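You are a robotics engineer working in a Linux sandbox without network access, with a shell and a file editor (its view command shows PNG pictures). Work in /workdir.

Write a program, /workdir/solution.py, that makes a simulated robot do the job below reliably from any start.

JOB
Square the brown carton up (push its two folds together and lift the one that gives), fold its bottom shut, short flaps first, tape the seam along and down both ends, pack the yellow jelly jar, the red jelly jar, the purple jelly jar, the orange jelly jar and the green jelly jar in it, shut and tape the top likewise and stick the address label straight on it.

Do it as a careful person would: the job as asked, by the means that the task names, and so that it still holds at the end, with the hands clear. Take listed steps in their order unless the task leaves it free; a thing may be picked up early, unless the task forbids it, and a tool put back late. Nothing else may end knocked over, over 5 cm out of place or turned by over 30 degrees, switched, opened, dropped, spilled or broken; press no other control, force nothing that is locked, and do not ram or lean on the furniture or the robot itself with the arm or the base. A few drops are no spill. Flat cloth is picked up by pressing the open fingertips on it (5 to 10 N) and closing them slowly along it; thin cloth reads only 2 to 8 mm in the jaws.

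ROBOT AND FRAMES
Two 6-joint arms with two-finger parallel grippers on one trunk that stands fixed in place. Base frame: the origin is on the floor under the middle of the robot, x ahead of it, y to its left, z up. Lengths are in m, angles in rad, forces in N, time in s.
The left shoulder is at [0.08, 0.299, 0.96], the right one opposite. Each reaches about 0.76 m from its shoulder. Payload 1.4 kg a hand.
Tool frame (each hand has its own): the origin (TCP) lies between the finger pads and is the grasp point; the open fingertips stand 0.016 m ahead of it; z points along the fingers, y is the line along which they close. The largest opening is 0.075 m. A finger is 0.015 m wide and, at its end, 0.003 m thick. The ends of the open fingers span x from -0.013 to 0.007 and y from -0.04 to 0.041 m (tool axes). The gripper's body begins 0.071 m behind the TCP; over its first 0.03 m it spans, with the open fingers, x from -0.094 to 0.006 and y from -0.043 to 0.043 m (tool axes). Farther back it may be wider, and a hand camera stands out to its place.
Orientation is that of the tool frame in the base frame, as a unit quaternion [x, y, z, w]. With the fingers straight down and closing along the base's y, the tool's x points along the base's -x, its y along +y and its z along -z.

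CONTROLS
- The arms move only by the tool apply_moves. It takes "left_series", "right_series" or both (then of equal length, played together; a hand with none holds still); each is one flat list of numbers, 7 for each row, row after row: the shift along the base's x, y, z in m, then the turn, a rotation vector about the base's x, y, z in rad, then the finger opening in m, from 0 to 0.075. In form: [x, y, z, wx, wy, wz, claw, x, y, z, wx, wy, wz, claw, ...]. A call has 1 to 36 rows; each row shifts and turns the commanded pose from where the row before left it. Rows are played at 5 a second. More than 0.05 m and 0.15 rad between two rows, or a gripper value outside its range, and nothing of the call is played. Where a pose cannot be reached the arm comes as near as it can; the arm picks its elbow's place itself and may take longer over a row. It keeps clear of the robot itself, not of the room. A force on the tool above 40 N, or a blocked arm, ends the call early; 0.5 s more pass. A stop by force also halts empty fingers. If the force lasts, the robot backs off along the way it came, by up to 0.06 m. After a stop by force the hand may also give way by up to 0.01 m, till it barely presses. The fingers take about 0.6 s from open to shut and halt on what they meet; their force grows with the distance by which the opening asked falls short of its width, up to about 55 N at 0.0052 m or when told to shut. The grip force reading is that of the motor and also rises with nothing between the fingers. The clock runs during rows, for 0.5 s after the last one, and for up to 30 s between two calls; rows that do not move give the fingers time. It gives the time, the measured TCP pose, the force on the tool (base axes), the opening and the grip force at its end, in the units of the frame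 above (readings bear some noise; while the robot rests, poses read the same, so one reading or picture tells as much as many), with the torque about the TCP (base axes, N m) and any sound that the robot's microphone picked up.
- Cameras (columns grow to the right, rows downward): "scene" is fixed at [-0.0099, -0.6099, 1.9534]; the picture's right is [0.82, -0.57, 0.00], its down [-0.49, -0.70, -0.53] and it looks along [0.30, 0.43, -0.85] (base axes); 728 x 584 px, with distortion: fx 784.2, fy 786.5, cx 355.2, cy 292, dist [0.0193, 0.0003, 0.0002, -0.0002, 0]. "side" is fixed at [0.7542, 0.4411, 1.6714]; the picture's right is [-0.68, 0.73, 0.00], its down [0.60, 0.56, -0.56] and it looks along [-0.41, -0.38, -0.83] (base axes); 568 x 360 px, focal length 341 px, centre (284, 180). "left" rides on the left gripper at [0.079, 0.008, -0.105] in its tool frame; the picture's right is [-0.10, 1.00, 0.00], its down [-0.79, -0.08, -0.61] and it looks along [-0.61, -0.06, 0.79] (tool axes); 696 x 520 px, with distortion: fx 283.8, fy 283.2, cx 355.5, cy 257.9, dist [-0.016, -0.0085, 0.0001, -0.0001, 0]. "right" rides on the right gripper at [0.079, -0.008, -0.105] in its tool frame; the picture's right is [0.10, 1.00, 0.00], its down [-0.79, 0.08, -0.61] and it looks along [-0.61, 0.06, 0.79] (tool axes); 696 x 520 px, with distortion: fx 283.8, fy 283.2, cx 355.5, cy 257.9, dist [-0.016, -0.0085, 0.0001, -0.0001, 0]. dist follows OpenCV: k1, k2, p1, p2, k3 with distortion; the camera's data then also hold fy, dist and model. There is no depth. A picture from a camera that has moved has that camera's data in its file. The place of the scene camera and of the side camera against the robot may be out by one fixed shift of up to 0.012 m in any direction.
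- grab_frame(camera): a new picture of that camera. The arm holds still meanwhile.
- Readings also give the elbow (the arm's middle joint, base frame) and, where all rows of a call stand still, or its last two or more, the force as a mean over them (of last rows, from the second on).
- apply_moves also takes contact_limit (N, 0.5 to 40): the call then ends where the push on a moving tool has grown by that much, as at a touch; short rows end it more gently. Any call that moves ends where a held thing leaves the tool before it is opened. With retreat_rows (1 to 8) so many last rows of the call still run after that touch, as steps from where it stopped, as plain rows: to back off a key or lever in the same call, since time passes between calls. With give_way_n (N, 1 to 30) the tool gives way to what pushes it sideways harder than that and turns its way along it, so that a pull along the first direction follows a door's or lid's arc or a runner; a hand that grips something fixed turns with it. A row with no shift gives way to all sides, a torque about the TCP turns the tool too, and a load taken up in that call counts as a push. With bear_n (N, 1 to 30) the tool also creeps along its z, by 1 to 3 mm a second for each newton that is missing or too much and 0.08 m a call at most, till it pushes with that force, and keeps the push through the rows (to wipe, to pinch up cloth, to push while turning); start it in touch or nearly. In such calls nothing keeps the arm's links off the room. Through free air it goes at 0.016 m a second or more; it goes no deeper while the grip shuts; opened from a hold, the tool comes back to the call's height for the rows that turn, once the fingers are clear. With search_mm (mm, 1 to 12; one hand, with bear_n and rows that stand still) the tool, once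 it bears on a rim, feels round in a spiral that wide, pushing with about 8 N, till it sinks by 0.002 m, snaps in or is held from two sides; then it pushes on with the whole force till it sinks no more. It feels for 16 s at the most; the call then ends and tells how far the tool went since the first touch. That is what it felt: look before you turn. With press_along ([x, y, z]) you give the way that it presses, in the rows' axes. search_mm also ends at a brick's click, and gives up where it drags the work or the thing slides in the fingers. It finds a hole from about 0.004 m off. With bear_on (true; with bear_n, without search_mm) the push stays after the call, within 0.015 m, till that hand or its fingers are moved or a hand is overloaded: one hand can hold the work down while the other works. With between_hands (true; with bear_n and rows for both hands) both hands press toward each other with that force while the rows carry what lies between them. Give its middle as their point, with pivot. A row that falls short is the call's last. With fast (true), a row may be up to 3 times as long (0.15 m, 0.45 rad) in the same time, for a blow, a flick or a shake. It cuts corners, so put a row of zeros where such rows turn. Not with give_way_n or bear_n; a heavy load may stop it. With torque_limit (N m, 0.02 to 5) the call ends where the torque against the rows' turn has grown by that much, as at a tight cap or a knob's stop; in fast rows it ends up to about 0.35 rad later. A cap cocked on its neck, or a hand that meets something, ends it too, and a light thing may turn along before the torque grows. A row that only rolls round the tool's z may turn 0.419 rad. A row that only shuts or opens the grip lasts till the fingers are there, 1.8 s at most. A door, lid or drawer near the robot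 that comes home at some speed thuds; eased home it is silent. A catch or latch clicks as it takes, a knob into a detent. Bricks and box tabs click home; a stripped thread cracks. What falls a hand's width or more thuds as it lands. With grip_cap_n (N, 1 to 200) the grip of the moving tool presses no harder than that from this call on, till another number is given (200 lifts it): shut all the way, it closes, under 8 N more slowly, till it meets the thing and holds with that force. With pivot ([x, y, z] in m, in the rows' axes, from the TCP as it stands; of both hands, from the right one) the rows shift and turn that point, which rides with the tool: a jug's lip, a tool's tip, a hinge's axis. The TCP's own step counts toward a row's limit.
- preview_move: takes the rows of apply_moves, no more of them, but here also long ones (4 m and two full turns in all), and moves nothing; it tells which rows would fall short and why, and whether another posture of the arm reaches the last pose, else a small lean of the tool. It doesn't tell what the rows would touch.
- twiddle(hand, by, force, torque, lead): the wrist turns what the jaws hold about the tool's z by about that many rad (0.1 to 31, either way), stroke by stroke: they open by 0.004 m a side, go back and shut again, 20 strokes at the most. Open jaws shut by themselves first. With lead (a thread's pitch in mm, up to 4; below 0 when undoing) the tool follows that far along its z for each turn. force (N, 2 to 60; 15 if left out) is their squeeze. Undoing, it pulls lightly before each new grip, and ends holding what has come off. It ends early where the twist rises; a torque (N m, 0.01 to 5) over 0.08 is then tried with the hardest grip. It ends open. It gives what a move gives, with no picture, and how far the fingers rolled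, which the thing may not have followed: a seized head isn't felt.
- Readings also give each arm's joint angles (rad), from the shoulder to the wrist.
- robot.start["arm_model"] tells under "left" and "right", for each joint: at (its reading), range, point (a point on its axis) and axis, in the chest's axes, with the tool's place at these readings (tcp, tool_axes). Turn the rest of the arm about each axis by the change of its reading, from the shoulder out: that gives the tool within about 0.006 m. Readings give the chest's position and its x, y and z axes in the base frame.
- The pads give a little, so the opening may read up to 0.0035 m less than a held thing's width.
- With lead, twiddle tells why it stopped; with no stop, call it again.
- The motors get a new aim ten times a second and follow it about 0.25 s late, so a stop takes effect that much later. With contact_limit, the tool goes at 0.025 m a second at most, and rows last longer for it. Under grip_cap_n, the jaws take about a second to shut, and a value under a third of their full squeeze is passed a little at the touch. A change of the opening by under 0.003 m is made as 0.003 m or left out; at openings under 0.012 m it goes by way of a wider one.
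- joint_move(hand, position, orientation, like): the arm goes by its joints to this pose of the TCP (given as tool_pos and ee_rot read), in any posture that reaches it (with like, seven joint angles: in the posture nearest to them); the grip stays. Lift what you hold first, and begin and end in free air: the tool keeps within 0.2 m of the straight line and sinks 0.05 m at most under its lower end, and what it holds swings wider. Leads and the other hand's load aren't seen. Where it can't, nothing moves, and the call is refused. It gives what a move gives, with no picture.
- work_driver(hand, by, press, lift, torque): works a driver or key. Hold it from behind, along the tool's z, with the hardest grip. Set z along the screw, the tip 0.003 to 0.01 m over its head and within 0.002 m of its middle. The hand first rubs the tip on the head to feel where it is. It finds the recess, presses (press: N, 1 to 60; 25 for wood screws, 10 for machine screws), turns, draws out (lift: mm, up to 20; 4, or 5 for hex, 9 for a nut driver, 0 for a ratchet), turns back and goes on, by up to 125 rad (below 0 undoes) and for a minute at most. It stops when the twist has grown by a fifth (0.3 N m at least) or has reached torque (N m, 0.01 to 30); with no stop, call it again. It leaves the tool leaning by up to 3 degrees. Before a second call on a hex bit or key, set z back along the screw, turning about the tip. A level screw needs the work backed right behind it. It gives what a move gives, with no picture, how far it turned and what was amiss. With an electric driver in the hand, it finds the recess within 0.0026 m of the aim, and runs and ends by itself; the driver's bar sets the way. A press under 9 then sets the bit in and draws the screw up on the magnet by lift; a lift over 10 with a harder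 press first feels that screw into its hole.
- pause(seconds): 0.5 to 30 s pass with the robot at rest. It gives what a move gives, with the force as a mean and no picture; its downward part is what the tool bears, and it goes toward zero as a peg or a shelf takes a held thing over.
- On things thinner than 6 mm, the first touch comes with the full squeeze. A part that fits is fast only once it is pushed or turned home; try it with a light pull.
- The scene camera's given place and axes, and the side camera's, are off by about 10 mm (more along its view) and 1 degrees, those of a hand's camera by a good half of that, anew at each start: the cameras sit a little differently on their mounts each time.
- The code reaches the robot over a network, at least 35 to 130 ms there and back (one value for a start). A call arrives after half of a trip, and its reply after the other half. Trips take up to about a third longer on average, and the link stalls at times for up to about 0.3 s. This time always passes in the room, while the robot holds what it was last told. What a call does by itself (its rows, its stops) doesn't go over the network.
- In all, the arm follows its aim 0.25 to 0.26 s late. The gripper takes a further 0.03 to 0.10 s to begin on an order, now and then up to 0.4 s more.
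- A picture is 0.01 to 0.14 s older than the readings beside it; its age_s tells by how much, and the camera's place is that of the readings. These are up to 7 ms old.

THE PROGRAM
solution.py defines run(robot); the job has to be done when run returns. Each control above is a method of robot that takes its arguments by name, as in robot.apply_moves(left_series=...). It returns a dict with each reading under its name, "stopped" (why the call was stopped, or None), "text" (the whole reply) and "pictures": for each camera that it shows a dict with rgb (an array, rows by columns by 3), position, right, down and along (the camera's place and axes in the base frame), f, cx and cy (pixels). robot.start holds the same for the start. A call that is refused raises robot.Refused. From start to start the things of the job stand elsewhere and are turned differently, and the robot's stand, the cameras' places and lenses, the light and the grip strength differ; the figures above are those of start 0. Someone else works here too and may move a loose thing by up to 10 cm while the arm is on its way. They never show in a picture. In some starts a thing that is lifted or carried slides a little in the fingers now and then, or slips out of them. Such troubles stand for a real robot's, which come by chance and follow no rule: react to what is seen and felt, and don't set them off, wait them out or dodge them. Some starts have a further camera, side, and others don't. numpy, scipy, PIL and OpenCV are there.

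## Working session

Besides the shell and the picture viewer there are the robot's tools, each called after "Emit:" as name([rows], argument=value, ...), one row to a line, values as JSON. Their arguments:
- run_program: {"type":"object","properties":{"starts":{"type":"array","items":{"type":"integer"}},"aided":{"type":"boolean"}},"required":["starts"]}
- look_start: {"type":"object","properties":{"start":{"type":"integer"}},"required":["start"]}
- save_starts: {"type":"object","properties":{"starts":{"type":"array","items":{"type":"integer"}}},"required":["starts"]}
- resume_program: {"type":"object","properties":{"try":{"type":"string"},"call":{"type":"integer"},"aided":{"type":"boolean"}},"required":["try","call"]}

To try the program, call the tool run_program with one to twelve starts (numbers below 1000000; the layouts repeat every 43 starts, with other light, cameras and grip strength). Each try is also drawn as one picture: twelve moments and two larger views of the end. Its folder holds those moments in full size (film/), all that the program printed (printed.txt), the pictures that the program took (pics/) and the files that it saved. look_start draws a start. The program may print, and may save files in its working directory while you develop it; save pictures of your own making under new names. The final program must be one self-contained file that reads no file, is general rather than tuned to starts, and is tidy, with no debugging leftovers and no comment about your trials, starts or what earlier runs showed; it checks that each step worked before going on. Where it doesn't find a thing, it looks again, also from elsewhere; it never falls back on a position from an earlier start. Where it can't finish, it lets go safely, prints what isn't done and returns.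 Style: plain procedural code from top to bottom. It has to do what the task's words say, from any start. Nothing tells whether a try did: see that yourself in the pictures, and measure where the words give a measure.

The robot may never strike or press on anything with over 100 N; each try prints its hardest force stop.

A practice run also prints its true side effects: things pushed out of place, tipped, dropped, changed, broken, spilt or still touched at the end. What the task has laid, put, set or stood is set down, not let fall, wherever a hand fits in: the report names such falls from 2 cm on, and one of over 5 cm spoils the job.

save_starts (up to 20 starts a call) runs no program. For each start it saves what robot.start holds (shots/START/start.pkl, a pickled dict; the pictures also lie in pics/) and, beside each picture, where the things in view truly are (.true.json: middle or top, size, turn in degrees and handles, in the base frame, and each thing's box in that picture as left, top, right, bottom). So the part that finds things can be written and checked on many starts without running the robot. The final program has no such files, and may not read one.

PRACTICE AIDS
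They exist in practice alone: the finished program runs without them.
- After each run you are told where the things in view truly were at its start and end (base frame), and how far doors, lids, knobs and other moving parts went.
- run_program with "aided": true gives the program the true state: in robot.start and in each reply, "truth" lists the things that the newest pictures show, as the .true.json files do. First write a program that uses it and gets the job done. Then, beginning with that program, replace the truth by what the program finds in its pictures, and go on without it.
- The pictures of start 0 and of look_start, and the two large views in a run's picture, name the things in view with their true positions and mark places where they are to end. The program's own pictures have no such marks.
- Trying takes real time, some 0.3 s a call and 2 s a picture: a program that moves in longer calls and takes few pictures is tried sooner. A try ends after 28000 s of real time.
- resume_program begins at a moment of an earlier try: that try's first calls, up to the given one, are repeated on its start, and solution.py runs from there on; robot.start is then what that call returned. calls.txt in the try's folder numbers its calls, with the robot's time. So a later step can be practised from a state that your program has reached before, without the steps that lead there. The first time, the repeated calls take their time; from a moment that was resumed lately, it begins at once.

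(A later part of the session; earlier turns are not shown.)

```bash
cd /workdir; cat src/a_base* src/b_motion* src/c_room* src/d_carton*
```

```text
from contextlib import suppress
from types import SimpleNamespace

import cv2
import numpy as np
from scipy import ndimage
from scipy.linalg import block_diag
from scipy.optimize import least_squares
from scipy.sparse import coo_matrix
from scipy.sparse.csgraph import connected_components
from scipy.spatial.distance import cdist
from scipy.spatial.transform import Rotation

LEFT, RIGHT, SCENE = "left", "right", "scene"
HANDS = (LEFT, RIGHT)
SIDE, OTHER = {LEFT: 1.0, RIGHT: -1.0}, {LEFT: RIGHT, RIGHT: LEFT}
EX, EY, EZ = np.eye(3)
rad = np.radians


# ---------------------------------------------------------------- small geometry

def vec(*values):
    return np.array(values, float)


def unit(v):
    return np.asarray(v, float) / np.linalg.norm(v)


def turn(rotvec):
    return Rotation.from_rotvec(rotvec).as_matrix()


def rotvec(R):
    return Rotation.from_matrix(R).as_rotvec()


def rot_x(a):
    c, s = np.cos(a), np.sin(a)
    return np.array([[1, 0, 0], [0, c, -s], [0, s, c]])


def rot_y(a):
    c, s = np.cos(a), np.sin(a)
    return np.array([[c, 0, s], [0, 1, 0], [-s, 0, c]])


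def rot_z(a):
    c, s = np.cos(a), np.sin(a)
    return np.array([[c, -s, 0], [s, c, 0], [0, 0, 1]])


def yaw_of(R):
    return np.degrees(np.arctan2(R[1, 0], R[0, 0]))


def tool_axes(z, x):
    """Tool orientation with the fingers along z and the camera's side toward x."""
    z = unit(z)
    x = unit(np.asarray(x, float) - z * np.dot(x, z))
    return np.column_stack([x, np.cross(z, x), z])


def pointing(yaw=0.0, tilt=0.0, roll=0.0):
    """Fingers down, tilted outward along the heading yaw, then rolled (degrees)."""
    return rot_z(rad(yaw)) @ rot_y(-rad(tilt)) @ np.diag([-1.0, 1.0, -1.0]) @ rot_z(-rad(roll))


# ---------------------------------------------------------------- arm kinematics
# Joints: base yaw, shoulder, elbow, wrist pitch, wrist yaw, roll.

ARM_BASE = {LEFT: vec(0.06, 0.3, 0.96), RIGHT: vec(0.06, -0.3, 0.96)}
SHOULDER, UPPER_ARM, FOREARM, WRIST = 0.02, 0.264, vec(0.245, 0, 0.06), 0.074
WRIST_TO_TCP = vec(0.044, 0, 0.1663)
TOOL_AT_ZERO = rot_y(np.pi / 2)
JOINT_LOW = vec(-2.5, -1.536, 0.035, -1.536, -1.536, -2.059)
JOINT_HIGH = vec(2.5, 2.059, 3.054, 1.536, 1.536, 2.059)
BACKLASH = rad([0.135, 0, 0, 0, 0.03, 0.035])
STIFFNESS, LEVERS = vec(80, 80, 80, 10, 10, 10), vec(0.6, 0.6, 0.55, 0.26, 0.19, 0.08)
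FLEX = rad([0.03, 0.03, 0.025, 0.25, 0.65, 0.3])
MOST_GIVE, STRETCHED = 0.095, 0.54
WIDE, TIP, NO_PUSH, NO_LOAD = 0.075, vec(0, 0, 0.016), np.zeros(6), (0.0, np.zeros(3))


def links(hand, q):
    """Shoulder, elbow and wrist with the axes of the links that follow them, then the tool's pose."""
    A = rot_z(q[0])
    shoulder, upper = ARM_BASE[hand] + A[:, 0] * SHOULDER, A @ rot_y(q[1])
    elbow, fore = shoulder + upper[:, 2] * UPPER_ARM, upper @ rot_y(q[2] - np.pi / 2)
    wrist, last = elbow + fore @ FOREARM, fore @ rot_y(q[3])
    R = last @ rot_z(q[4]) @ rot_x(q[5]) @ TOOL_AT_ZERO
    return (shoulder, upper), (elbow, fore), (wrist, last), (wrist + last[:, 0] * WRIST + R @ WRIST_TO_TCP, R)


def forward(hand, q):
    return links(hand, q)[3]


def inverse(hand, p, R):
    """Joint angles for a pose, and by how much the arm could still stretch."""
    w = p - R @ WRIST_TO_TCP - ARM_BASE[hand]
    yaw = np.arctan2(w[1], w[0])
    M = rot_z(-yaw) @ R @ TOOL_AT_ZERO.T
    side = np.arcsin(np.clip(M[1, 0], -1, 1))
    pitch = (np.arctan2(-M[2, 0], M[0, 0]) + np.pi / 2) % (2 * np.pi) - np.pi / 2
    N = (rot_y(pitch) @ rot_z(side)).T @ M
    out = np.hypot(w[0], w[1]) - WRIST * np.cos(pitch) - SHOULDER
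    up = w[2] + WRIST * np.sin(pitch)
    a, b, d = UPPER_ARM, np.linalg.norm(FOREARM), np.hypot(out, up)
    shoulder = np.pi / 2 - np.arctan2(up, out) - np.arccos(np.clip((a * a + d * d - b * b) / (2 * a * d), -1, 1))
    elbow = np.arccos(np.clip((d * d - a * a - b * b) / (2 * a * b), -1, 1)) + np.arctan2(FOREARM[2], FOREARM[0])
    q = vec(yaw, shoulder, elbow, pitch - shoulder - elbow + np.pi / 2, side, np.arctan2(N[2, 1], N[1, 1]))
    return q, a + b - d


def joint_readings(hand, reply):
    j, s = reply[hand + "_joint angles"], SIDE[hand]
    return vec(-s * j[0], j[1], j[3], j[4], s * (j[5] - np.pi / 2), -s * j[6])


def sag(q):
    """How far the links hang behind their motors under the arm's own weight."""
    forearm = q[1] + q[2] - np.pi / 2
    pitch = forearm + q[3]
    on_yaw = -0.48 * np.sin(pitch) * np.sin(q[4])
    on_pitch = np.cos(pitch) * (1.14 + 0.48 * np.cos(q[4]))
    on_elbow = on_pitch + 20.3 * (rot_y(forearm) @ FOREARM)[0]
    on_shoulder = on_elbow + 8.5 * np.sin(q[1])
    return rad([0, 0.3 + 0.03 * on_shoulder, 0.15 + 0.025 * on_elbow, 0.25 * on_pitch + 0.15 * np.tanh(on_pitch / 0.03),
                0.65 * on_yaw + 0.06 * np.tanh(on_yaw / 0.03), 0])


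# ---------------------------------------------------------------- cameras

def lens(picture):
    K = np.array([[picture["f"], 0, picture["cx"]], [0, picture.get("fy", picture["f"]), picture["cy"]], [0, 0, 1]])
    return K, np.array(picture.get("dist", np.zeros(5)), float)


def camera_axes(picture):
    return Rotation.from_matrix(np.column_stack([picture["right"], picture["down"], picture["along"]])).as_matrix()


def normalised(picture, pixels):
    K, dist = lens(picture)
    xy = cv2.undistortPoints(np.asarray(pixels, float).reshape(-1, 1, 2), K, dist).reshape(-1, 2)
    return np.column_stack([xy, np.ones(len(xy))])


def features(picture):
    grey = cv2.createCLAHE(2.0, (6, 6)).apply(cv2.cvtColor(picture["rgb"], cv2.COLOR_RGB2GRAY))
    mask = np.full(grey.shape, 255, np.uint8)
    fingers = np.array([[-105, -55], [-55, -55], [-60, 100], [50, 100], [45, -55], [95, -55],
                        [235, 110], [205, 400], [-235, 400], [-255, 110]])
    cv2.fillPoly(mask, [(fingers * picture["f"] / 284 + [picture["cx"], picture["cy"]]).astype(np.int32)], 0)
    points, descriptors = cv2.SIFT_create(1800, contrastThreshold=0.02).detectAndCompute(grey, mask)
    if len(points) < 10:
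        return np.zeros((0, 3)), np.zeros((0, 128), np.float32)
    return normalised(picture, [k.pt for k in points]), np.sqrt(descriptors / descriptors.sum(1, keepdims=True))


def matches(a, b):
    """Index pairs of the features that two pictures share and that fit one rigid motion."""
    if min(len(a[0]), len(b[0])) < 10:
        return []
    likeness = a[1] @ b[1].T
    rows, best = np.arange(len(likeness)), likeness.argmax(1)
    mutual = likeness.argmax(0)[best] == rows
    first = likeness[rows, best].copy()
    likeness[rows, best] = 0
    keep = np.flatnonzero(mutual & (1 - first < 0.6 * (1 - likeness.max(1))))
    if len(keep) < 15:
        return []
    _, fits = cv2.findEssentialMat(a[0][keep, :2], b[0][best[keep], :2], np.eye(3), cv2.RANSAC, 0.999, 0.003, 400)
    if fits is None or fits.sum() < 12:
        return []
    return [(k, best[k]) for k in keep[fits[:, 0] > 0]]


def tracks(views):
    """For each feature seen in several views: its ray in each view, and which views show it."""
    found = [features(v) for v in views]
    first = np.cumsum([0] + [len(f[0]) for f in found])
    links = np.array([(first[i] + a, first[j] + b) for i in range(len(views)) for j in range(i)
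                      for a, b in matches(found[i], found[j])], int).reshape(-1, 2)
    count, track = connected_components(coo_matrix((np.ones(len(links)), links.T), (first[-1], first[-1])), False)
    view = np.repeat(np.arange(len(views)), np.diff(first))
    rays, seen = np.ones((count, len(views), 3)), np.zeros((count, len(views)), int)
    rays[track, view] = np.vstack([f[0] for f in found])
    np.add.at(seen, (track, view), 1)
    keep = (seen.max(1) == 1) & (seen.sum(1) >= 2)
    return rays[keep], seen[keep] > 0


def hand_camera_pose(view, errors):
    """True place and axes of a hand's camera, given that arm's twelve errors."""
    q = view["joints"]
    p, R = forward(view["hand"], q + sag(q) + view["slack"] + errors[:6])
    return p + R @ (view["mount"][0] + errors[6:9]), R @ turn(errors[9:12]) @ view["mount"][1]


def solve_errors(views):
    """Bundle adjustment: the joint offsets and camera mounts under which all shared features line up."""
    n = len(views)
    rays, seen = tracks(views)
    spread = np.r_[np.tile(np.r_[rad([2, 0.2, 0.2, 4, 4, 3]), [0.004] * 3, rad([0.5] * 3)], 2),
                   np.tile([0.0003] * 3 + [0.001] * 3, n)]

    def poses(x):
        out = [hand_camera_pose(v, x[:12] if v["hand"] == LEFT else x[12:24]) for v in views]
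        own = x[24:].reshape(n, 6)
        return np.array([c for c, _ in out]) + own[:, :3], turn(own[:, 3:]) @ np.array([A for _, A in out])

    x = np.zeros(len(spread))
    for step, scale in enumerate(np.repeat([20, 8, 3, 1.5, 1.0, 0.7, 0.7], 4)):
        place, axes = poses(x)
        if step <= 16 and step % 4 == 0:
            d = np.einsum("nij,pnj->pni", axes, rays / np.linalg.norm(rays, axis=2, keepdims=True))
            across = (np.eye(3) - d[..., None] * d[..., None, :]) * seen[..., None, None]
            points = np.linalg.solve(across.sum(1) + 1e-9 * np.eye(3), (across @ place[..., None]).sum(1))[..., 0]
        offset = points[:, None] - place
        local = np.einsum("nji,pnj->pni", axes, offset)
        depth = np.maximum(local[..., 2:], 0.05)
        miss = 284 * (local[..., :2] / depth - rays[..., :2])
        size = np.linalg.norm(miss, axis=2)
        ahead = ~(seen & (local[..., 2] < 0.08)).any(1, keepdims=True)
        w = seen * ahead / np.hypot(scale, size)
        by_point = 284 * (w[..., None] / depth)[..., None] * (
            axes.transpose(0, 2, 1)[:, :2] - (local[..., :2] / depth)[..., None] * axes[:, None, :, 2])
        by_pose = np.concatenate([-by_point, np.cross(by_point, offset[:, :, None])], 3)
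        miss *= w[..., None]
        slack = np.linalg.inv(np.einsum("pnki,pnkj->pij", by_point, by_point) + 0.25 * np.eye(3))
        shared = np.einsum("pnki,pnkj->pnij", by_pose, by_point).reshape(len(rays), 6 * n, 3)
        pull = np.einsum("pnki,pnk->pi", by_point, miss)
        H = block_diag(*np.einsum("pnki,pnkj->nij", by_pose, by_pose)) - np.tensordot(shared @ slack, shared, ([0, 2], [0, 2]))
        g = np.einsum("pnki,pnk->ni", by_pose, miss).ravel() - np.einsum("pai,pi->a", shared @ slack, pull)
        chain = np.eye(6 * n, len(x), 24)
        for k in range(24):
            p, A = poses(x + 1e-5 * (np.arange(len(x)) == k))
            chain[:, k] = np.column_stack([p - place, rotvec(A @ axes.transpose(0, 2, 1))]).ravel() / 1e-5
        H = chain.T @ H @ chain + np.diag(spread ** -2)
        dx = -np.linalg.solve(H, chain.T @ g + x / spread ** 2)
        x += dx
        points -= np.einsum("pij,pj->pi", slack, pull + np.einsum("pai,a->pi", shared, chain @ dx))
    return {LEFT: x[:12], RIGHT: x[12:24]}


# ---------------------------------------------------------------- moving the arms
# Poses are given as they truly are; the arm's errors are taken out on the way to the robot.

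S = SimpleNamespace()


class Trouble(Exception):
    """A step did not work."""


def begin(robot):
    S.robot, S.reply, S.box, S.things = robot, robot.start, None, {}
    S.errors = {LEFT: np.zeros(12), RIGHT: np.zeros(12), SCENE: np.zeros(6)}
    S.joints = {h: joint_readings(h, S.reply) for h in HANDS}
    S.slack = {h: np.zeros(6) for h in HANDS}
    S.trim = {h: np.zeros(6) for h in HANDS}
    S.load = {h: NO_LOAD for h in HANDS}
    S.held = {h: balls() for h in HANDS}
    S.grip = {h: None for h in HANDS}
    S.adrift, S.swaying, S.heard, S.taken_from = set(), False, "", {}
    S.packed, S.untaped, S.tape_holds = {h: [] for h in HANDS}, set(HANDS), False
    S.bent, S.label_on, S.gun_place, S.attempt = np.zeros(4), False, None, 0
    S.aim = {h: (None, None, WIDE, NO_PUSH) for h in HANDS}
    S.command = {h: read_pose(h) for h in HANDS}
    S.aim = {h: (*where(h), min(opening(h), WIDE), NO_PUSH) for h in HANDS}


def call(name, **arguments):
    if name == "grab_frame" and S.swaying:
        call("pause", seconds=0.5)
    try:
        reply = getattr(S.robot, name)(**arguments)
    except S.robot.Refused as refusal:
        raise Trouble(f"the robot refused a call ({refusal})")
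    S.swaying = name in ("apply_moves", "joint_move")
    S.heard += str(reply.get("heard", ""))
    S.reply = {**S.reply, **reply} if name == "grab_frame" else reply
    for h in HANDS:
        q = joint_readings(h, S.reply)
        S.slack[h] = np.clip(S.slack[h] - (q - S.joints[h]), -BACKLASH, BACKLASH)
        S.joints[h] = q
    return reply


def read_pose(hand):
    return np.array(S.reply[hand + "_tool_pos"]), Rotation.from_quat(S.reply[hand + "_ee_rot"]).as_matrix()


def where(hand):
    q = S.joints[hand]
    return forward(hand, q + sag(q) + S.slack[hand] + S.errors[hand][:6] - FLEX * torques(hand, q, S.aim[hand][3]))


def opening(hand):
    return S.reply[hand + "_opening"]


def holds(hand, least, most):
    return least < opening(hand) < most and S.reply[hand + "_gripper_force"] > 10


def holds_flap(hand):
    return holds(hand, 0.001, 0.007)


def busy(hand):
    return S.grip[hand] or S.aim[hand][3].any() or holds_flap(hand)


def force(hand):
    return np.array(S.reply.get(hand + "_mean force", S.reply[hand + "_ft_force"]))


def motor_angles(hand, p, R):
    q, stretch = inverse(hand, p, R)
    return q - sag(q) - S.errors[hand][:6], stretch


def limits(hand, margin=0.0):
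    """The motors' least and greatest angles; a joint that lies beyond its reading meets its stop early."""
    offset = 1.4 * S.errors[hand][:6]
    return JOINT_LOW + margin - np.minimum(offset, 0), JOINT_HIGH - margin - np.maximum(offset, 0)


def reserve(hand, p, R):
    """Least distance of any joint from its limit at this pose; below zero it is out of reach."""
    (q, stretch), (low, high) = motor_angles(hand, p, R), limits(hand)
    return min((q - low).min(), (high - q).min(), 8 * stretch)


def reachable(hand, waypoint):
    """The waypoint, turned about the fingertips or the held thing as far as the joints' limits need it."""
    p, R, *rest = waypoint
    if reserve(hand, p, R) > 0.03:
        return waypoint
    spot = S.grip[hand].p if S.grip[hand] else TIP
    low, high = limits(hand, 0.04)
    low[2] = STRETCHED

    def reached(q):
        return forward(hand, q + sag(q) + S.errors[hand][:6])

    def shortfall(q):
        place, axes = reached(q)
        return np.r_[place - p + (axes - R) @ spot, 0.01 * rotvec(axes @ R.T)]

    best = least_squares(shortfall, np.clip(motor_angles(hand, p, R)[0], low, high), bounds=(low, high))
    if np.linalg.norm(best.fun) > 0.012:
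        raise Trouble(f"a place is out of the {hand} arm's reach")
    return *reached(best.x), *rest


def jacobian(hand, q):
    """Motion of the fingertips and turn of the hand per joint."""
    p, R = forward(hand, q)
    moved = [forward(hand, q + 1e-5 * d) for d in np.eye(6)]
    return np.column_stack([np.r_[p1 - p + (R1 - R) @ TIP, rotvec(R1 @ R.T)] for p1, R1 in moved]) / 1e-5


def torques(hand, q, push):
    """What the joints exert to push with the fingertips and to bear the hand's load."""
< truncated lines 370-386 >
...h is not None and len(push) == 3:
        push = np.r_[push, 0, 0, 0]
    return tuple(old if new is None else new for old, new in zip(S.aim[hand], (p, R, claw, push)))


def blend(a, b, share):
    return a[0] + share * (b[0] - a[0]), turn(share * rotvec(b[1] @ a[1].T)) @ a[1]


def between(a, b, share):
    return *blend(a, b, share), b[2], a[3] + share * (b[3] - a[3])


def rows_along(paths, speed):
    """Rows for hands that pass their waypoints together, at speed m/s."""
    rows, last = {h: [] for h in paths}, {h: S.aim[h] for h in paths}
    for k in range(max(map(len, paths.values()))):
        goal = {h: reachable(h, path[min(k, len(path) - 1)]) for h, path in paths.items()}
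        count = max(max(np.linalg.norm(goal[h][0] - last[h][0]) / (speed / 5), np.linalg.norm(goal[h][3] - last[h][3]) / 3,
                        np.linalg.norm(rotvec(goal[h][1] @ last[h][1].T)) / min(0.13, 0.05 + speed / 2)) for h in paths)
        count = max(1, int(np.ceil(count - 1e-6)))
        for h in paths:
            rows[h] += [between(last[h], goal[h], (i + 1) / count) for i in range(count)]
        last = goal
    return rows


def aim_here(hand):
    """Aims the hand where it is, and gives the command that keeps it there."""
    S.trim[hand], S.aim[hand] = np.zeros(6), (*where(hand), S.aim[hand][2], NO_PUSH)
    return command_for(hand, *S.aim[hand][:2], NO_PUSH)


def command_anew(hand, p, R):
    """In free air: makes this the robot's commanded pose, whatever that was; tells if it could."""
    with suppress(Trouble):
        call("joint_move", hand=hand, position=p.tolist(), orientation=Rotation.from_matrix(R).as_quat().tolist())
        S.command[hand] = p, R
        return True
    return False


def only_sagged(stopped, last_row):
    """After a move the robot may take the sag under a carried thing for a blocked arm, and let it sink; then it is lifted again."""
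    for hand in HANDS:
        if S.grip[hand] and f"row {last_row} ({hand} hand): the arm was blocked;" in stopped and off_aim(hand) < 0.08:
            note("sagged", hand, off_aim(hand))
            S.adrift.add(OTHER[hand])
            S.command[OTHER[hand]] = read_pose(OTHER[hand])
            return command_anew(hand, *S.command[hand])
    return False


def play(rows):
    for first in range(0, len(next(iter(rows.values()))), 36):
        series, commands = {}, {}
        for h in rows:
            commands[h], numbers = [S.command[h]], []
            for p, R, claw, push in rows[h][first:first + 36]:
                (p0, R0), (p1, R1) = commands[h][-1], command_for(h, p, R, push)
                share = 1 / max(1, np.linalg.norm(p1 - p0) / 0.049, np.linalg.norm(rotvec(R1 @ R0.T)) / 0.148)
                shift, spin = share * (p1 - p0), share * rotvec(R1 @ R0.T)
                commands[h].append((p0 + shift, turn(spin) @ R0))
                numbers += [*shift, *spin, np.clip(claw, 0, WIDE)]
            series[h + "_series"] = [float(v) for v in numbers]
        stopped = call("apply_moves", **series)["stopped"]
        for h in rows:
            S.command[h], S.aim[h] = commands[h][-1], rows[h][:first + 36][-1]
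            if any(key.startswith(h + " hand out of reach") for key in S.reply):
                S.adrift.add(h)
                stopped = stopped or (off_aim(h) > 0.025 and "out of reach")
        if stopped and not only_sagged(stopped, len(numbers) // 7):
            for h in HANDS:
                S.adrift.add(h)
                S.command[h] = aim_here(h)
            raise Trouble(f"a move was stopped ({stopped})")


def move_both(paths, speed=0.2):
    play(rows_along(paths, speed))


def together(*steps, speed):
    move_both({h: [step[h] for step in steps] for h in HANDS}, speed)


def move(hand, *path, speed=0.2):
    move_both({hand: path}, speed)


def push_with(hand, push):
    move(hand, pose(hand, push=push))


def shift(hand, by, claw=None, speed=0.2):
    move(hand, pose(hand, S.aim[hand][0] + by, claw=claw), speed=speed)


def miss(hand, in_depth=False):
    """By how much the fingertips and the hand's turn fall short of their aim; along its push only if in_depth."""
    (p, R), (goal, axes, _, push) = where(hand), S.aim[hand]
    short = goal - p + (axes - R) @ TIP
    if push[:3].any() and not in_depth:
        short -= unit(push[:3]) * (short @ unit(push[:3]))
    return np.r_[short, rotvec(axes @ R.T)]


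def off_aim(hand, in_depth=False):
    return np.linalg.norm(miss(hand, in_depth) * (1, 1, 1, 0.1, 0.1, 0.1))


def settle(*hands, within=0.0015, most=6, in_depth=False):
    """Nudges the motors, with up to most newtons, until friction and load no longer keep the hands off their aims."""
    for _ in range(5):
        off = [h for h in hands if off_aim(h, in_depth) > within]
        if not off:
            return
        for h in off:
            J = jacobian(h, S.joints[h])
            trim = S.trim[h] + 0.8 * np.linalg.solve(J.T @ J + 1e-5 * np.eye(6), J.T @ miss(h, in_depth))
            S.trim[h] = trim / max(1, np.max(abs(trim * STIFFNESS) / (most * LEVERS)))
        move_both({h: [S.aim[h]] * 2 for h in off})


def ease(*hands):
    """The hands stay, but push no more."""
    for hand in hands:
        S.trim[hand] = np.zeros(6)
    move_both({h: [pose(h, push=NO_PUSH)] * 2 for h in hands})


def look(camera, picture=None):
    """A picture with what is needed to place it."""
    view = dict(picture or call("grab_frame", camera=camera)["pictures"][camera], hand=camera)
    view["smooth"] = cv2.GaussianBlur(view["rgb"].astype(np.float32), (0, 0), 0.7)
    view["arms"] = np.vstack([pose_balls(h, (*where(h), opening(h))) for h in HANDS if h != camera])
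    if camera in HANDS:
        q = S.joints[camera]
        p, R = forward(camera, q)
        view.update(joints=q, slack=S.slack[camera] - FLEX * torques(camera, q, S.aim[camera][3]), claw=opening(camera),
                    mount=(R.T @ (view["position"] - p), R.T @ camera_axes(view)))
    return place_view(view)


def place_view(view):
    errors = S.errors[view["hand"]]
    if view["hand"] in HANDS:
        view["place"], view["axes"] = hand_camera_pose(view, errors)
    else:
        view["place"], view["axes"] = view["position"] + errors[:3], turn(errors[3:]) @ camera_axes(view)
    view["free"] = free_pixels(view)
    return view


# x, y, z of the left hand, its tilt outward, its lean and its roll; the right hand mirrors them.
SURVEY = [(0.29, 0.42, 1.00, -8, 0, -35), (0.29, 0.44, 0.95, 25, -15, 10), (0.43, 0.34, 1.04, 30, -15, -50),
          (0.35, 0.24, 0.95, 35, -35, -90), (0.39, 0.15, 0.97, 10, -30, -70), (0.47, 0.20, 1.02, 27, -5, 80),
          (0.37, 0.27, 0.93, 25, -10, 70), (0.24, 0.23, 0.95, 50, 25, 80), (0.30, 0.22, 1.02, 5, 10, 0)]


def survey_pose(hand, x, y, z, tilt, lean, roll):
    s = SIDE[hand]
    R = rot_z(np.arctan2(s * (y - 0.3), x - 0.06)) @ rot_y(-rad(tilt)) @ rot_x(rad(s * lean)) @ pointing() @ rot_z(rad(s * roll))
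    return vec(x, s * y, z), R, WIDE, NO_PUSH


def calibrate():
    """Looks over the table from many sides and learns the arms' errors from the pictures."""
    views = [look(h, S.robot.start["pictures"][h]) for h in HANDS]
    for entry in SURVEY:
        move_both({h: [survey_pose(h, *entry)] * 2 for h in HANDS})
        views += [look(h) for h in HANDS]
    S.errors.update(solve_errors(views))
    S.aim = {h: (*where(h), WIDE, NO_PUSH) for h in HANDS}
    return [place_view(v) for v in views]


# ---------------------------------------------------------------- keeping clear
# The arms are balls (x, y, z, radius); everything else is boxes (middle, axes, half sizes).

def balls(*rows):
    return np.array(rows, float).reshape(-1, 4)


UPPER_BALLS = balls(*[(0, 0, z, 0.045) for z in (0.09, 0.15, 0.21, 0.264)])
FORE_BALLS = balls(*[(x, 0, 0.06, 0.036) for x in (0.03, 0.08, 0.13, 0.18)])
WRIST_BALLS = balls((0, 0.015, 0, 0.04), (0, -0.015, 0, 0.04), (0.03, 0, 0.06, 0.03), (WRIST, 0, 0.07, 0.04))
LINK_BALLS = len(UPPER_BALLS) + len(FORE_BALLS) + len(WRIST_BALLS)
PALM_BALLS = balls(*[(x, y, -0.058, 0.02) for x in (-0.01, -0.044, -0.078) for y in (-0.028, 0.028)],
                   *[(-0.044, 0, z, 0.036) for z in (-0.09, -0.125, -0.16, -0.185)],
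                   (0.015, 0, -0.112, 0.012), (0.045, 0, -0.112, 0.012), (0.085, 0.01, -0.112, 0.024), (0.085, -0.01, -0.112, 0.024))
FINGER_BALLS = balls((0, 0.002, 0.011, 0.006), *[(x, 0.006, -0.004, 0.008) for x in (0.001, -0.014, -0.029)],
                     *[(x, 0.01, -0.022, 0.012) for x in (-0.003, -0.027, -0.05)],
                     *[(x, 0.015, -0.039, 0.016) for x in (-0.007, -0.04, -0.074)])
ROBOT_BOXES = [(vec(0, 0, 0.76), np.eye(3), vec(0.158, 0.41, 0.108)), (vec(-0.02, 0, 1.1), np.eye(3), vec(0.1, 0.12, 0.3))]


def placed(group, p, R):
    return np.column_stack([group[:, :3] @ R.T + p, group[:, 3]])


def arm_balls(hand, q, claw):
    finger = FINGER_BALLS + (0, claw / 2, 0, 0)
    tool = np.vstack([PALM_BALLS, finger, finger * (1, -1, 1, 1), S.held[hand]])
    return np.vstack([placed(g, *frame) for g, frame in zip((UPPER_BALLS, FORE_BALLS, WRIST_BALLS, tool), links(hand, q))])


def pose_balls(hand, waypoint):
    return arm_balls(hand, inverse(hand, *waypoint[:2])[0], waypoint[2])


def gaps(group, boxes, others=balls()):
    """For each ball, its distance from the nearest box or other ball."""
    gap = np.full(group.shape[:-1], 1.0)
    for middle, axes, half in boxes:
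        out = abs((group[..., :3] - middle) @ axes) - half
        gap = np.minimum(gap, np.linalg.norm(np.maximum(out, 0), axis=-1) + np.minimum(out.max(-1), 0))
    if len(others):
        apart = cdist(group[..., :3].reshape(-1, 3), others[:, :3]) - others[:, 3]
        gap = np.minimum(gap, apart.min(1).reshape(gap.shape))
    return gap - group[..., 3]


def slab(top, beyond=-1.0):
    return vec(beyond + 1, 0, top - 0.5), np.eye(3), vec(1, 2, 0.5)


def other_arm(hand):
    """Its links count as thicker than they are, as the robot keeps them well apart."""
    group = pose_balls(OTHER[hand], S.aim[OTHER[hand]])
    group[:LINK_BALLS, 3] += 0.025
    return group


def steps_between(corners, step):
    return np.vstack([np.linspace(a, b, 2 + int(abs(b - a).max() / step))[1:] for a, b in zip(corners, corners[1:])])


def route(hand, goal):
    """Joint angles of a short way to the goal on which every part of the arm keeps or gains room."""
    def sweep(way):
        """The arm's balls along a way, and their room from the arm's own base and from each group of obstacles."""
        swept = np.array([arm_balls(hand, q, claw) for q in way])
        ahead = np.einsum("nbi,in->nb", swept[..., :2] - ARM_BASE[hand][:2], [np.cos(way[:, 0]), np.sin(way[:, 0])])
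        from_base = np.where(np.arange(swept.shape[1]) < LINK_BALLS, 1, ahead - swept[..., 3] - 0.052)
        return swept[..., :3], np.array([from_base, *(gaps(swept, *group) for group in groups)])

    def cost(vias):
        corners = np.vstack([ends[0], vias, ends[1]])
        swept, room = sweep(steps_between(corners, 0.09))
        away = np.linalg.norm(swept[:, None] - at_ends, axis=3)
        need = np.minimum(0.03, (room_at_ends[:, None] - 0.006 + 0.15 * away).min(2))
        return np.maximum(need - room, 0).max((1, 2)).sum(), abs(np.diff(corners, axis=0)).max(1).sum()

    claw = max(goal[2], S.aim[hand][2])
    ends = np.array([inverse(hand, *w[:2])[0] for w in (S.aim[hand], goal)])
    groups = [([slab(S.table + CLUTTER, 0.26), slab(S.table + 0.3, BACK)], balls()), (ROBOT_BOXES, balls()),
              (carton_boxes(), balls()), ([], other_arm(hand))]
    at_ends, room_at_ends = sweep(ends)
    low, high = limits(hand, 0.15) + S.errors[hand][:6]
    best = np.linspace(*ends, 4)[1:3]
    lack, length = cost(best)
    chance = np.random.default_rng(int(S.reply["time_s"]))
    for attempt in range(1500):
        if (attempt == 0 or attempt > 40) and lack < (0.001 if attempt < 500 else 0.008):
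            break
        change = chance.normal(0, chance.choice([0.04, 0.12, 0.35]), (2, 6)) * chance.integers(0, 2, (2, 6))
        trial = np.clip(best + (change[0] if attempt % 3 == 0 else change), low, high)
        result = cost(trial)
        if 100 * result[0] + result[1] < 100 * lack + length:
            best, (lack, length) = trial, result
    if lack > 0.012:
        raise Trouble(f"no free way for the {hand} arm")
    return np.vstack([ends[0], best, ends[1]])


def travel(hand, goal, speed=0.25):
    """Takes the hand through free air to a pose."""
    if hand in S.adrift:
        S.adrift.discard(hand)
        command_anew(hand, *aim_here(hand))
    way = steps_between(route(hand, reachable(hand, goal)), 0.12)
    S.trim[hand] = np.zeros(6)
    claws = np.where(np.arange(len(way)) < len(way) // 2, max(goal[2], S.aim[hand][2]), goal[2])
    move(hand, *[(*forward(hand, q), claw, NO_PUSH) for q, claw in zip(way, claws)], speed=speed)


# ---------------------------------------------------------------- the carton's shape
# Its frame: u along the seam, w across it, z out of the opening that is worked on, origin in that opening's middle.
# Flaps, in this order: at -u, +u (the short ones), -w, +w (the long ones); they stand at 0 and lie shut at 90 degrees.

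HALF_LENGTH, HALF_WIDTH, WALL, FLAP, CARD = 0.11, 0.075, 0.101, 0.076, 0.0035
CLUTTER, BACK = 0.075, 0.7
LYING, STANDING = 90, 0


def carton(x, y, table, yaw, skew, flaps, stance, under):
    """The carton at rest on the table, with its walls and flaps as boxes."""
    across = vec(np.cos(rad(skew)), np.sin(rad(skew)), 0)
    aslant = vec(across[1], -across[0], 0)
    parts = []
    for k, (to, along, half, out) in enumerate([(-HALF_LENGTH * EX, across, HALF_WIDTH, -aslant), (HALF_LENGTH * EX, across, HALF_WIDTH, aslant),
                                                (-HALF_WIDTH * across, EX, HALF_LENGTH, -EY), (HALF_WIDTH * across, EX, HALF_LENGTH, EY)]):
        sunk = CARD * (k < 2)
        parts.append((to + out * CARD / 2 - EZ * WALL / 2, (along, EZ, out), (half, WALL / 2 - sunk)))
        for up, a, hinge in ((EZ, rad(flaps[k]), 0), (-EZ, rad(under), WALL)):
            lies, face = up * np.cos(a) - out * np.sin(a), out * np.cos(a) + up * np.sin(a)
            parts.append((to - EZ * hinge - up * sunk + face * CARD / 2 + lies * FLAP / 2, (along, lies, face), (half - 0.003, FLAP / 2)))
    axes = rot_z(rad(yaw)) @ rot_x(rad(stance))
    height = CARD + (HALF_WIDTH * across[1] if stance == LYING else WALL + (FLAP - CARD) * (under < 45))
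    middle = vec(x, y, table + height)
    boxes = [(middle + axes @ m, axes @ np.array(A).T, vec(*half, CARD / 2)) for m, A, half in parts]
    return SimpleNamespace(middle=middle, axes=axes, table=table, yaw=yaw, skew=skew, flaps=np.array(flaps, float),
                           stance=stance, under=under, boxes=boxes)


def body(box):
    return box.middle - box.axes[:, 2] * WALL / 2


def carton_boxes():
    return S.box.boxes if S.box else []
```

```bash
cd /workdir; cat src/g_plan.py src/h_look.py src/i_open.py
```

```text
# ---------------------------------------------------------------- choosing poses

def frame(middle, axes):
    return SimpleNamespace(middle=middle, axes=axes)


def on(base, tip, R, claw=0.0, push=(0, 0, 0)):
    """A waypoint in a frame such as the carton's: the fingertips' place, the hand's axes, its opening and its push."""
    R = base.axes @ R
    return base.middle + base.axes @ tip - R @ TIP, R, claw, np.r_[base.axes @ push, 0, 0, 0]


def tip_in(base, hand):
    p, R = where(hand)
    return (p + R @ TIP - base.middle) @ base.axes


def backed(waypoint, by):
    p, R, claw, _ = waypoint
    return p - by * R[:, 2], R, claw, NO_PUSH


def thing_boxes(*but):
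    return [box for name, known in S.things.items() if name not in but for box in known.boxes]


def edge_balls(*cartons):
    edges = np.vstack([box_edges(box.boxes)[0] for box in cartons])
    return np.c_[edges, np.zeros(len(edges))]


def room_for(group):
    """The least gap between these balls and the things on the table."""
    near = [box for box in thing_boxes() if cdist([box[0]], group[:, :3]).min() < np.linalg.norm(box[2]) + 0.05]
    return gaps(group, near).min()


def spare(hand, waypoints, boxes=(), others=balls(), back=0.0):
    """How well the arm fits at these poses, and on the way in from that far back: 1 is amply, below 0 not at all."""
    least = min(min(reserve(hand, *w[:2]) for w in waypoints) / 0.12, 1)
    if least < 0:
        return least - 10
    group = np.array([pose_balls(hand, w) for w in [*waypoints, backed(waypoints[0], back)]])
    room = gaps(group, [*boxes, *ROBOT_BOXES, slab(S.table - 0.005), slab(S.table + 0.3, BACK + 0.03)], others)
    return min(least, (room / np.minimum(0.4 * group[..., 3], 0.01)).min())


def choose(options, worth, enough=0.8):
    """The first option that is good enough, or else the best one, with its worth."""
    best = (None, -np.inf)
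    for option in options:
        value = worth(option)
        if value > best[1]:
            best = (option, value)
        if value >= enough:
            break
    return best


# ---------------------------------------------------------------- looking

CAMERAS, USUAL_TABLE, LEAST_TABLE = (LEFT, RIGHT, SCENE), 0.735, {LEFT: 0.41, RIGHT: 0.55}


def rest_pose(hand, aside=0.28):
    """Out of the way, with the camera on the working place."""
    return vec(0.28, aside * SIDE[hand], S.table + 0.27), pointing(-45 * SIDE[hand], 22)


def rest(*hands, aside=0.28):
    for hand in hands:
        travel(hand, pose(hand, *rest_pose(hand, aside), 0.0 if S.grip[hand] else WIDE))


def look_around():
    """Pictures from many sides, taken with the hands that hold nothing."""
    views = []
    for hand in (h for h in HANDS if not busy(h)):
        for entry in SURVEY[1:7]:
            if spare(hand, [survey_pose(hand, *entry)], carton_boxes(), other_arm(hand)) >= 1:
                with suppress(Trouble):
                    travel(hand, survey_pose(hand, *entry))
                    views.append(look(hand))
        rest(hand)
    return views + [look(SCENE)]


def survey():
    S.table = USUAL_TABLE
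    views = calibrate()
    for _ in range(2):
        S.box = S.box or find_flat_carton(views, S.table, 0.01)
        S.table = S.box.table if S.box else S.table
        for name in (GUN, LABEL, "green", "purple", "red", "yellow", "orange"):
            found = S.things.get(name) or find_thing(views, name)
            if found:
                S.things[name] = found
        missing = [called(name) for name in (GUN, LABEL, *JARS) if name not in S.things] + ["carton"] * (not S.box)
        if not missing:
            break
        views += [v for v in look_around() if v["hand"] in HANDS]
    else:
        raise Trouble("not found: " + ", ".join(missing))
    S.reach = {h: max(LEAST_TABLE[h], *(SIDE[h] * S.things[name].p[1] for name in JARS)) for h in HANDS}
    rest(*HANDS)
    place_scene_camera(look(SCENE))


def other_stances(box):
    """How the carton may have come to rest instead, as long as it is empty."""
    if box.skew < 25 or any(S.packed.values()):
        return []
    taped = box.under > 45 or S.tape_holds
    shapes = [(0, LYING, 90 * taped), (0, STANDING, 90 * taped)] + [(90, STANDING, 0)] * taped
    return [carton(*(body(box) - rot_z(rad(box.yaw))[:, 1] * WALL / 2 * (stance == LYING))[:2], box.table, box.yaw, box.skew, [flaps] * 4, stance, under)
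            for flaps, stance, under in shapes if (stance, under) != (box.stance, box.under)]


def see_carton(place=0.008, yaw=3, skew=0, flaps=0, cameras=CAMERAS):
    """Brings what is known of the carton up to date; tells how far it is from where it was thought to be."""
    def moved():
        return np.linalg.norm(box.middle - S.box.middle) + 0.1 * abs(rad(box.yaw - S.box.yaw))

    expect(table=S.table)
    S.views = [look(c) for c in cameras]
    box, score = follow_carton(S.views, S.box, place, yaw, skew, flaps)
    if score < 0.42:
        S.views = [look(c) for c in CAMERAS]
        box, score = max([(box, score)] + [follow_carton(S.views, guess, 0.05, 15, 2 * skew, 2 * np.asarray(flaps))
                                           for guess in [S.box, *other_stances(S.box)]], key=lambda fit: fit[1])
    if score < (0.33 if moved() < 0.025 else 0.42):
        raise Trouble("the carton is not to be seen")
    distance, S.box = moved(), box
    return distance


def expect(**changes):
    """Notes what a step should have done to the carton."""
    box = S.box
    S.box = carton(**{**dict(x=box.middle[0], y=box.middle[1], table=box.table, yaw=box.yaw, skew=box.skew, flaps=box.flaps,
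                             stance=box.stance, under=box.under), **changes})


# ---------------------------------------------------------------- squaring the carton up
# The lying carton's level frame: origin on the table at the near end of the right wall's lower crease, x into the carton, y to the left.

TABLE_EDGE = 0.335
LIP, PIN, PUSHER, FOLD_ARC, OVERBEND, SPRUNG_BACK = -FLAP, 0.09, -0.0635, 0.145, 110, 43
WORKING_PLACES = [(0.42, 0.025, -118), (0.412, 0.015, -117), (0.405, 0.005, -115), (0.4, -0.005, -113)]
SQUARING_PLACES = [(0.395, -0.02, -110), (0.39, -0.035, -107)]


def ground(box):
    axes = rot_z(rad(box.yaw + 90))
    return frame(vec(*box.boxes[6][0][:2], box.table) - axes @ vec(WALL / 2, HALF_LENGTH, 0), axes)


def lying(floor, skew):
    middle = floor.middle + floor.axes[:, 1] * (HALF_LENGTH - HALF_WIDTH * np.cos(rad(skew)))
    return carton(*middle[:2], floor.middle[2], yaw_of(floor.axes) - 90, skew, [0] * 4, LYING, 0)


FLAT_SHAPE, OPENING_SHAPE = (edge_balls(*[lying(frame(0 * EZ, np.eye(3)), skew) for skew in skews]) for skews in ([2], [2, 90, OVERBEND]))


def pin_pose(floor, tilt, inside, z, push=(0, 0, 0)):
    return on(floor, (LIP + inside, PIN, z), pointing(0, tilt, -90), 0.0, push)


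def fold_pose(floor, R, angle, push=(0, 0, 0), off=0.0):
    a = rad(angle)
    return on(floor, (PUSHER, -0.011 - off - FOLD_ARC * np.cos(a), max(0.007, FOLD_ARC * np.sin(a) - 0.003)), R, 0.0, push)


def opening_hands(floor):
    """The left hand's tilt and the right hand's axes for opening the carton there, and how well all of it fits."""
    boxes, free = thing_boxes(), room_for(placed(OPENING_SHAPE, floor.middle, floor.axes)) / 0.01
    if free < -0.8:
        return None, None, free - 5
    tilt, left = choose((36, 44), lambda t: spare(LEFT, [pin_pose(floor, t, 0, 0.004)], boxes))
    if left < -0.8:
        return None, None, left - 5
    pinning = pose_balls(LEFT, pin_pose(floor, tilt, 0, 0.004))
    R, right = choose([pointing(h, t, -90) for h, t in ((95, 40), (105, 36), (115, 36), (80, 36), (100, 28))], lambda R: min(
        spare(RIGHT, [fold_pose(floor, R, 0, off=0.02), fold_pose(floor, R, 0), fold_pose(floor, R, 60)], boxes, pinning),
        spare(RIGHT, [fold_pose(floor, R, OVERBEND)], boxes, pinning - (0, 0, 0, 0.012))))
    return tilt, R, min(free, left, right, flap_grip(lying(floor, SPRUNG_BACK))[1] if right > -0.8 else right)


def way_to_room():
    """The flat carton's level frames on the way to the nearest place where there is room to open it; none if it lies there."""
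    def moved(by):
        Q = rot_z(by[2] * rad(500))
        return frame(middle + by * (1, 1, 0) + Q @ (start.middle - middle), Q @ start.axes)

    def way(by):
        ways = [[moved(by * (s + early * s * (1 - s))) for s in (0.2, 0.4, 0.6, 0.8, 1)] for early in (0 * EZ, *CORNERS[1:-1])]
        return choose(ways, lambda floors: room_for(np.vstack([placed(FLAT_SHAPE, f.middle, f.axes) for f in floors])), enough)

    def worth(by):
        floor = moved(by)
        on_table = min((floor.middle + floor.axes @ (LIP, y, 0))[0] + slack - TABLE_EDGE for y, slack in ((PIN, 0), (-0.15, 0.04)))
        value = on_table / 0.01 + 0.8 + (not by.any())
        value = min(value, opening_hands(floor)[2] + 0.3 * (not by.any())) if value > -0.8 else value - 5
        tried.append((value, by))
        return value - 20 * (value > -0.8 and way(by)[1] < enough)

    start, middle, enough, tried = ground(S.box), S.box.middle * (1, 1, 0), min(0.003, room_for(edge_balls(S.box)) - 0.002), []
    options = [0.02 * vec(x, y, a) for x in range(-6, 7) for y in range(-6, 10) for a in range(-4, 5)]
    by, value = choose(sorted(options, key=np.linalg.norm), worth)
    if value < 0.5:
        finer = [near + 0.007 * d for _, near in sorted(tried, key=lambda t: -t[0])[:12] for d in (*CORNERS, *np.eye(3), *-np.eye(3))]
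        by, value = choose([by, *finer], worth)
    note("slide", by * (1, 1, 500), round(value, 2))
    return [start, *way(by)[0]] if by.any() and value > -0.8 else []


def slide_carton(floors):
    """Slides the flat carton under a fingertip of each hand, unless it has been moved meanwhile."""
    def hands(floor, up, push=0):
        return {h: on(floor, (-0.02, y, 0.011 + up), pointing(-25 * SIDE[h], 18, -60 * SIDE[h]), 0.0, -push * EZ)
                for h, y in ((LEFT, 0.16), (RIGHT, -0.08))}

    for hand, waypoint in hands(floors[0], 0.035).items():
        travel(hand, waypoint)
    if see_carton(0.006, 2) < 0.02:
        together(hands(floors[0], -0.002), *[hands(floor, 0, 4) for floor in (*floors, floors[-1])], speed=0.06)
        settle(*HANDS, within=0.003)
        ease(*HANDS)
        together(hands(floors[-1], 0.05), speed=0.1)
        S.box = lying(floors[-1], 2)
        see_carton(0.012, 4)


def pin_lip(floor, tilt):
    """Sets the left fingertips on the strip of the lower layer that stands out from under the upper one; tells if they are on it."""
    move(LEFT, pin_pose(floor, tilt, 0.02, 0.022), pin_pose(floor, tilt, 0.02, 0.012, (0, 0, -4)), speed=0.04)
    top = tip_in(floor, LEFT)[2]
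    move(LEFT, pin_pose(floor, tilt, 0.02, top + 0.01), pin_pose(floor, tilt, -0.008, top + 0.01), pin_pose(floor, tilt, -0.008, top - 0.004), speed=0.06)
    settle(LEFT, within=0.001)
    move(LEFT, pin_pose(floor, tilt, 0.003, top - 0.004), pin_pose(floor, tilt, 0.009, top - 0.01), speed=0.015)
    push_with(LEFT, floor.axes @ (1, 0, -6))
    note("lip", top * 1000, tip_in(floor, LEFT) * 1000)
    return 0.005 < top - tip_in(floor, LEFT)[2] < 0.0092


def open_carton():
    """Holds the lower layer down and pushes the right fold up and over, so that the creases keep the carton open."""
    floor = ground(S.box)
    tilt, R, fit = opening_hands(floor)
    if fit < -0.8:
        raise Trouble("there is no room to open the carton")
    travel(LEFT, pin_pose(floor, tilt, -0.01, 0.045))
    travel(RIGHT, backed(fold_pose(floor, R, 0, off=0.015), 0.05))
    moved = see_carton(0.004, 1)
    S.table, floor = S.box.table, ground(S.box)
    if moved < 0.015 and pin_lip(floor, tilt):
        push_with(LEFT, floor.axes @ (3, 0, -20))
        see_carton(0.004, 1)
        floor = ground(S.box)
        move(RIGHT, fold_pose(floor, R, 0, off=0.005), speed=0.08)
        settle(RIGHT)
        move(RIGHT, fold_pose(floor, R, 0, off=-0.011), speed=0.02)
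        move_both({RIGHT: [fold_pose(floor, R, 0, (0, 8, -1))], LEFT: [pose(LEFT, push=floor.axes @ (3, -4, -20))]})
        move(RIGHT, *[fold_pose(floor, R, a, (0, 8, 0)) for a in (6, 12, 20, 30, 40)], speed=0.04)
        note("fold", tip_in(floor, RIGHT) * 1000, force(RIGHT), tsum())
        move(RIGHT, *[fold_pose(floor, R, a, (0, f, 0)) for a, f in ((50, 7), (65, 5), (80, 5), (95, 5), (OVERBEND, 5))], speed=0.08)
        note("fold", tip_in(floor, RIGHT) * 1000, force(RIGHT), tsum())
        move(RIGHT, *[fold_pose(floor, R, a, (0, f, 0)) for a, f in ((100, 2), (85, 0), (70, 0), (50, 0))], fold_pose(floor, R, 45, off=0.05), speed=0.1)
    ease(LEFT)
    move(LEFT, pin_pose(floor, tilt, -0.02, 0.025), pin_pose(floor, tilt, -0.04, 0.06), speed=0.06)
    rest(LEFT)
    views = [look(camera) for camera in CAMERAS]
    S.box, _ = max((follow_carton(views, lying(floor, skew), 0.01, 3, spread, 2) for skew, spread in ((SPRUNG_BACK, 8), (2, 0))), key=lambda fit: fit[1])


def open_up():
    for _ in range(4):
        for _ in range(3):
            floors = way_to_room()
            if not floors:
                break
            slide_carton(floors)
        open_carton()
        if S.box.skew > 25:
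            return
    raise Trouble("the carton does not open")


def flap_pose(base, skew, u, tilt, droop=0, claw=0.05):
    """The right hand on the long flap at +w, its jaws turned out of the flap's plane by droop."""
    place = vec(HALF_WIDTH * np.cos(rad(skew)) + u, HALF_WIDTH * np.sin(rad(skew)) + CARD / 2, FLAP - 0.017)
    return base.middle + base.axes @ place, base.axes @ rot_x(-rad(droop)) @ pointing(180, tilt), claw, NO_PUSH


def flap_grip(box):
    """The grip on the lying carton's upper flap as (place along it, tilt, droop), and how well it fits."""
    return choose([(0.025, tilt, droop) for droop in (12, 20, 30) for tilt in (40, 30, 50)],
                  lambda grip: spare(RIGHT, [flap_pose(box, box.skew, *grip)], thing_boxes(), back=0.05))


def aloft(box, over, yaw, pitch, gap):
    """The carton's frame, tipped by pitch from standing, with its body over a place and its lowest corner by gap above the table."""
    corners = (np.vstack([m + (CORNERS * half) @ A.T for m, A, half in box.boxes]) - box.middle) @ box.axes
    axes = rot_z(rad(yaw)) @ rot_x(rad(pitch))
    return frame(vec(*(over + axes[:, 2] * WALL / 2)[:2], S.table + gap - (corners @ axes[2]).min()), axes)


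def check_flap(hand):
    if not holds_flap(hand):
        raise Trouble(f"the {hand} hand has no hold of its flap")


def upright(place, skew=90):
    """The standing carton with its far wall where that of the squared carton at this place is."""
    middle = vec(*place[:2], 0) + rot_z(rad(place[2])) @ (HALF_WIDTH * vec(-np.cos(rad(skew)), 1 - np.sin(rad(skew)), 0))
    return carton(*middle[:2], S.table, place[2], skew, [0] * 4, STANDING, 90)


def working_place(skew):
    """The middle and the yaw that let both hands work on the standing carton, and leave room for it as long as it is askew."""
    place, _ = choose(WORKING_PLACES + SQUARING_PLACES * int(skew < 70), lambda at: min(
        room_for(edge_balls(upright(at))), 0.008 + room_for(edge_balls(upright(at, skew))) if skew < 70 else 1), 0.02)
    return upright(place, skew).middle * (1, 1, 0), place[2]


def stand_up():
    """Takes the lying carton by its upper flap, swings it under the hand and sets it down on its far end; the hand keeps hold."""
    grip, _ = flap_grip(S.box)
    travel(RIGHT, backed(flap_pose(S.box, S.box.skew, *grip), 0.05))
    see_carton(0.004, 1, 2, 2, (RIGHT, SCENE))
    box, (u, tilt, droop), relaxed = S.box, grip, min(S.box.skew + 6, 90)
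    goal, yaw = working_place(relaxed)
    note("place", *goal[:2], yaw)
    move(RIGHT, flap_pose(box, box.skew, *grip), speed=0.08)
    shift(RIGHT, 0.008 * EZ, speed=0.02, claw=0.0)
    shift(RIGHT, 0.012 * EZ, speed=0.03)
    check_flap(RIGHT)
    steps = [aloft(box, body(box) + share * (goal - body(box)), box.yaw + share * (yaw - box.yaw), pitch * (90 - droop), gap)
             for share, pitch, gap in ((0, 1, 0.003), (0.1, 0.85, 0.03), (0.4, 0.55, 0.035), (0.8, 0.2, 0.035), (1, 0, 0.03), (1, 0, 0.012), (1, 0, -0.001))]
    path = [flap_pose(step, box.skew, u, tilt, claw=0.0) for step in steps]
    move(RIGHT, *path[:-1], speed=0.1)
    settle(RIGHT)
    move(RIGHT, path[-1], speed=0.03)
    check_flap(RIGHT)
    expect(x=goal[0], y=goal[1], yaw=yaw, stance=STANDING, skew=relaxed)
    see_carton(0.008, 3, 8 if box.skew < 70 else 3, 4)
```

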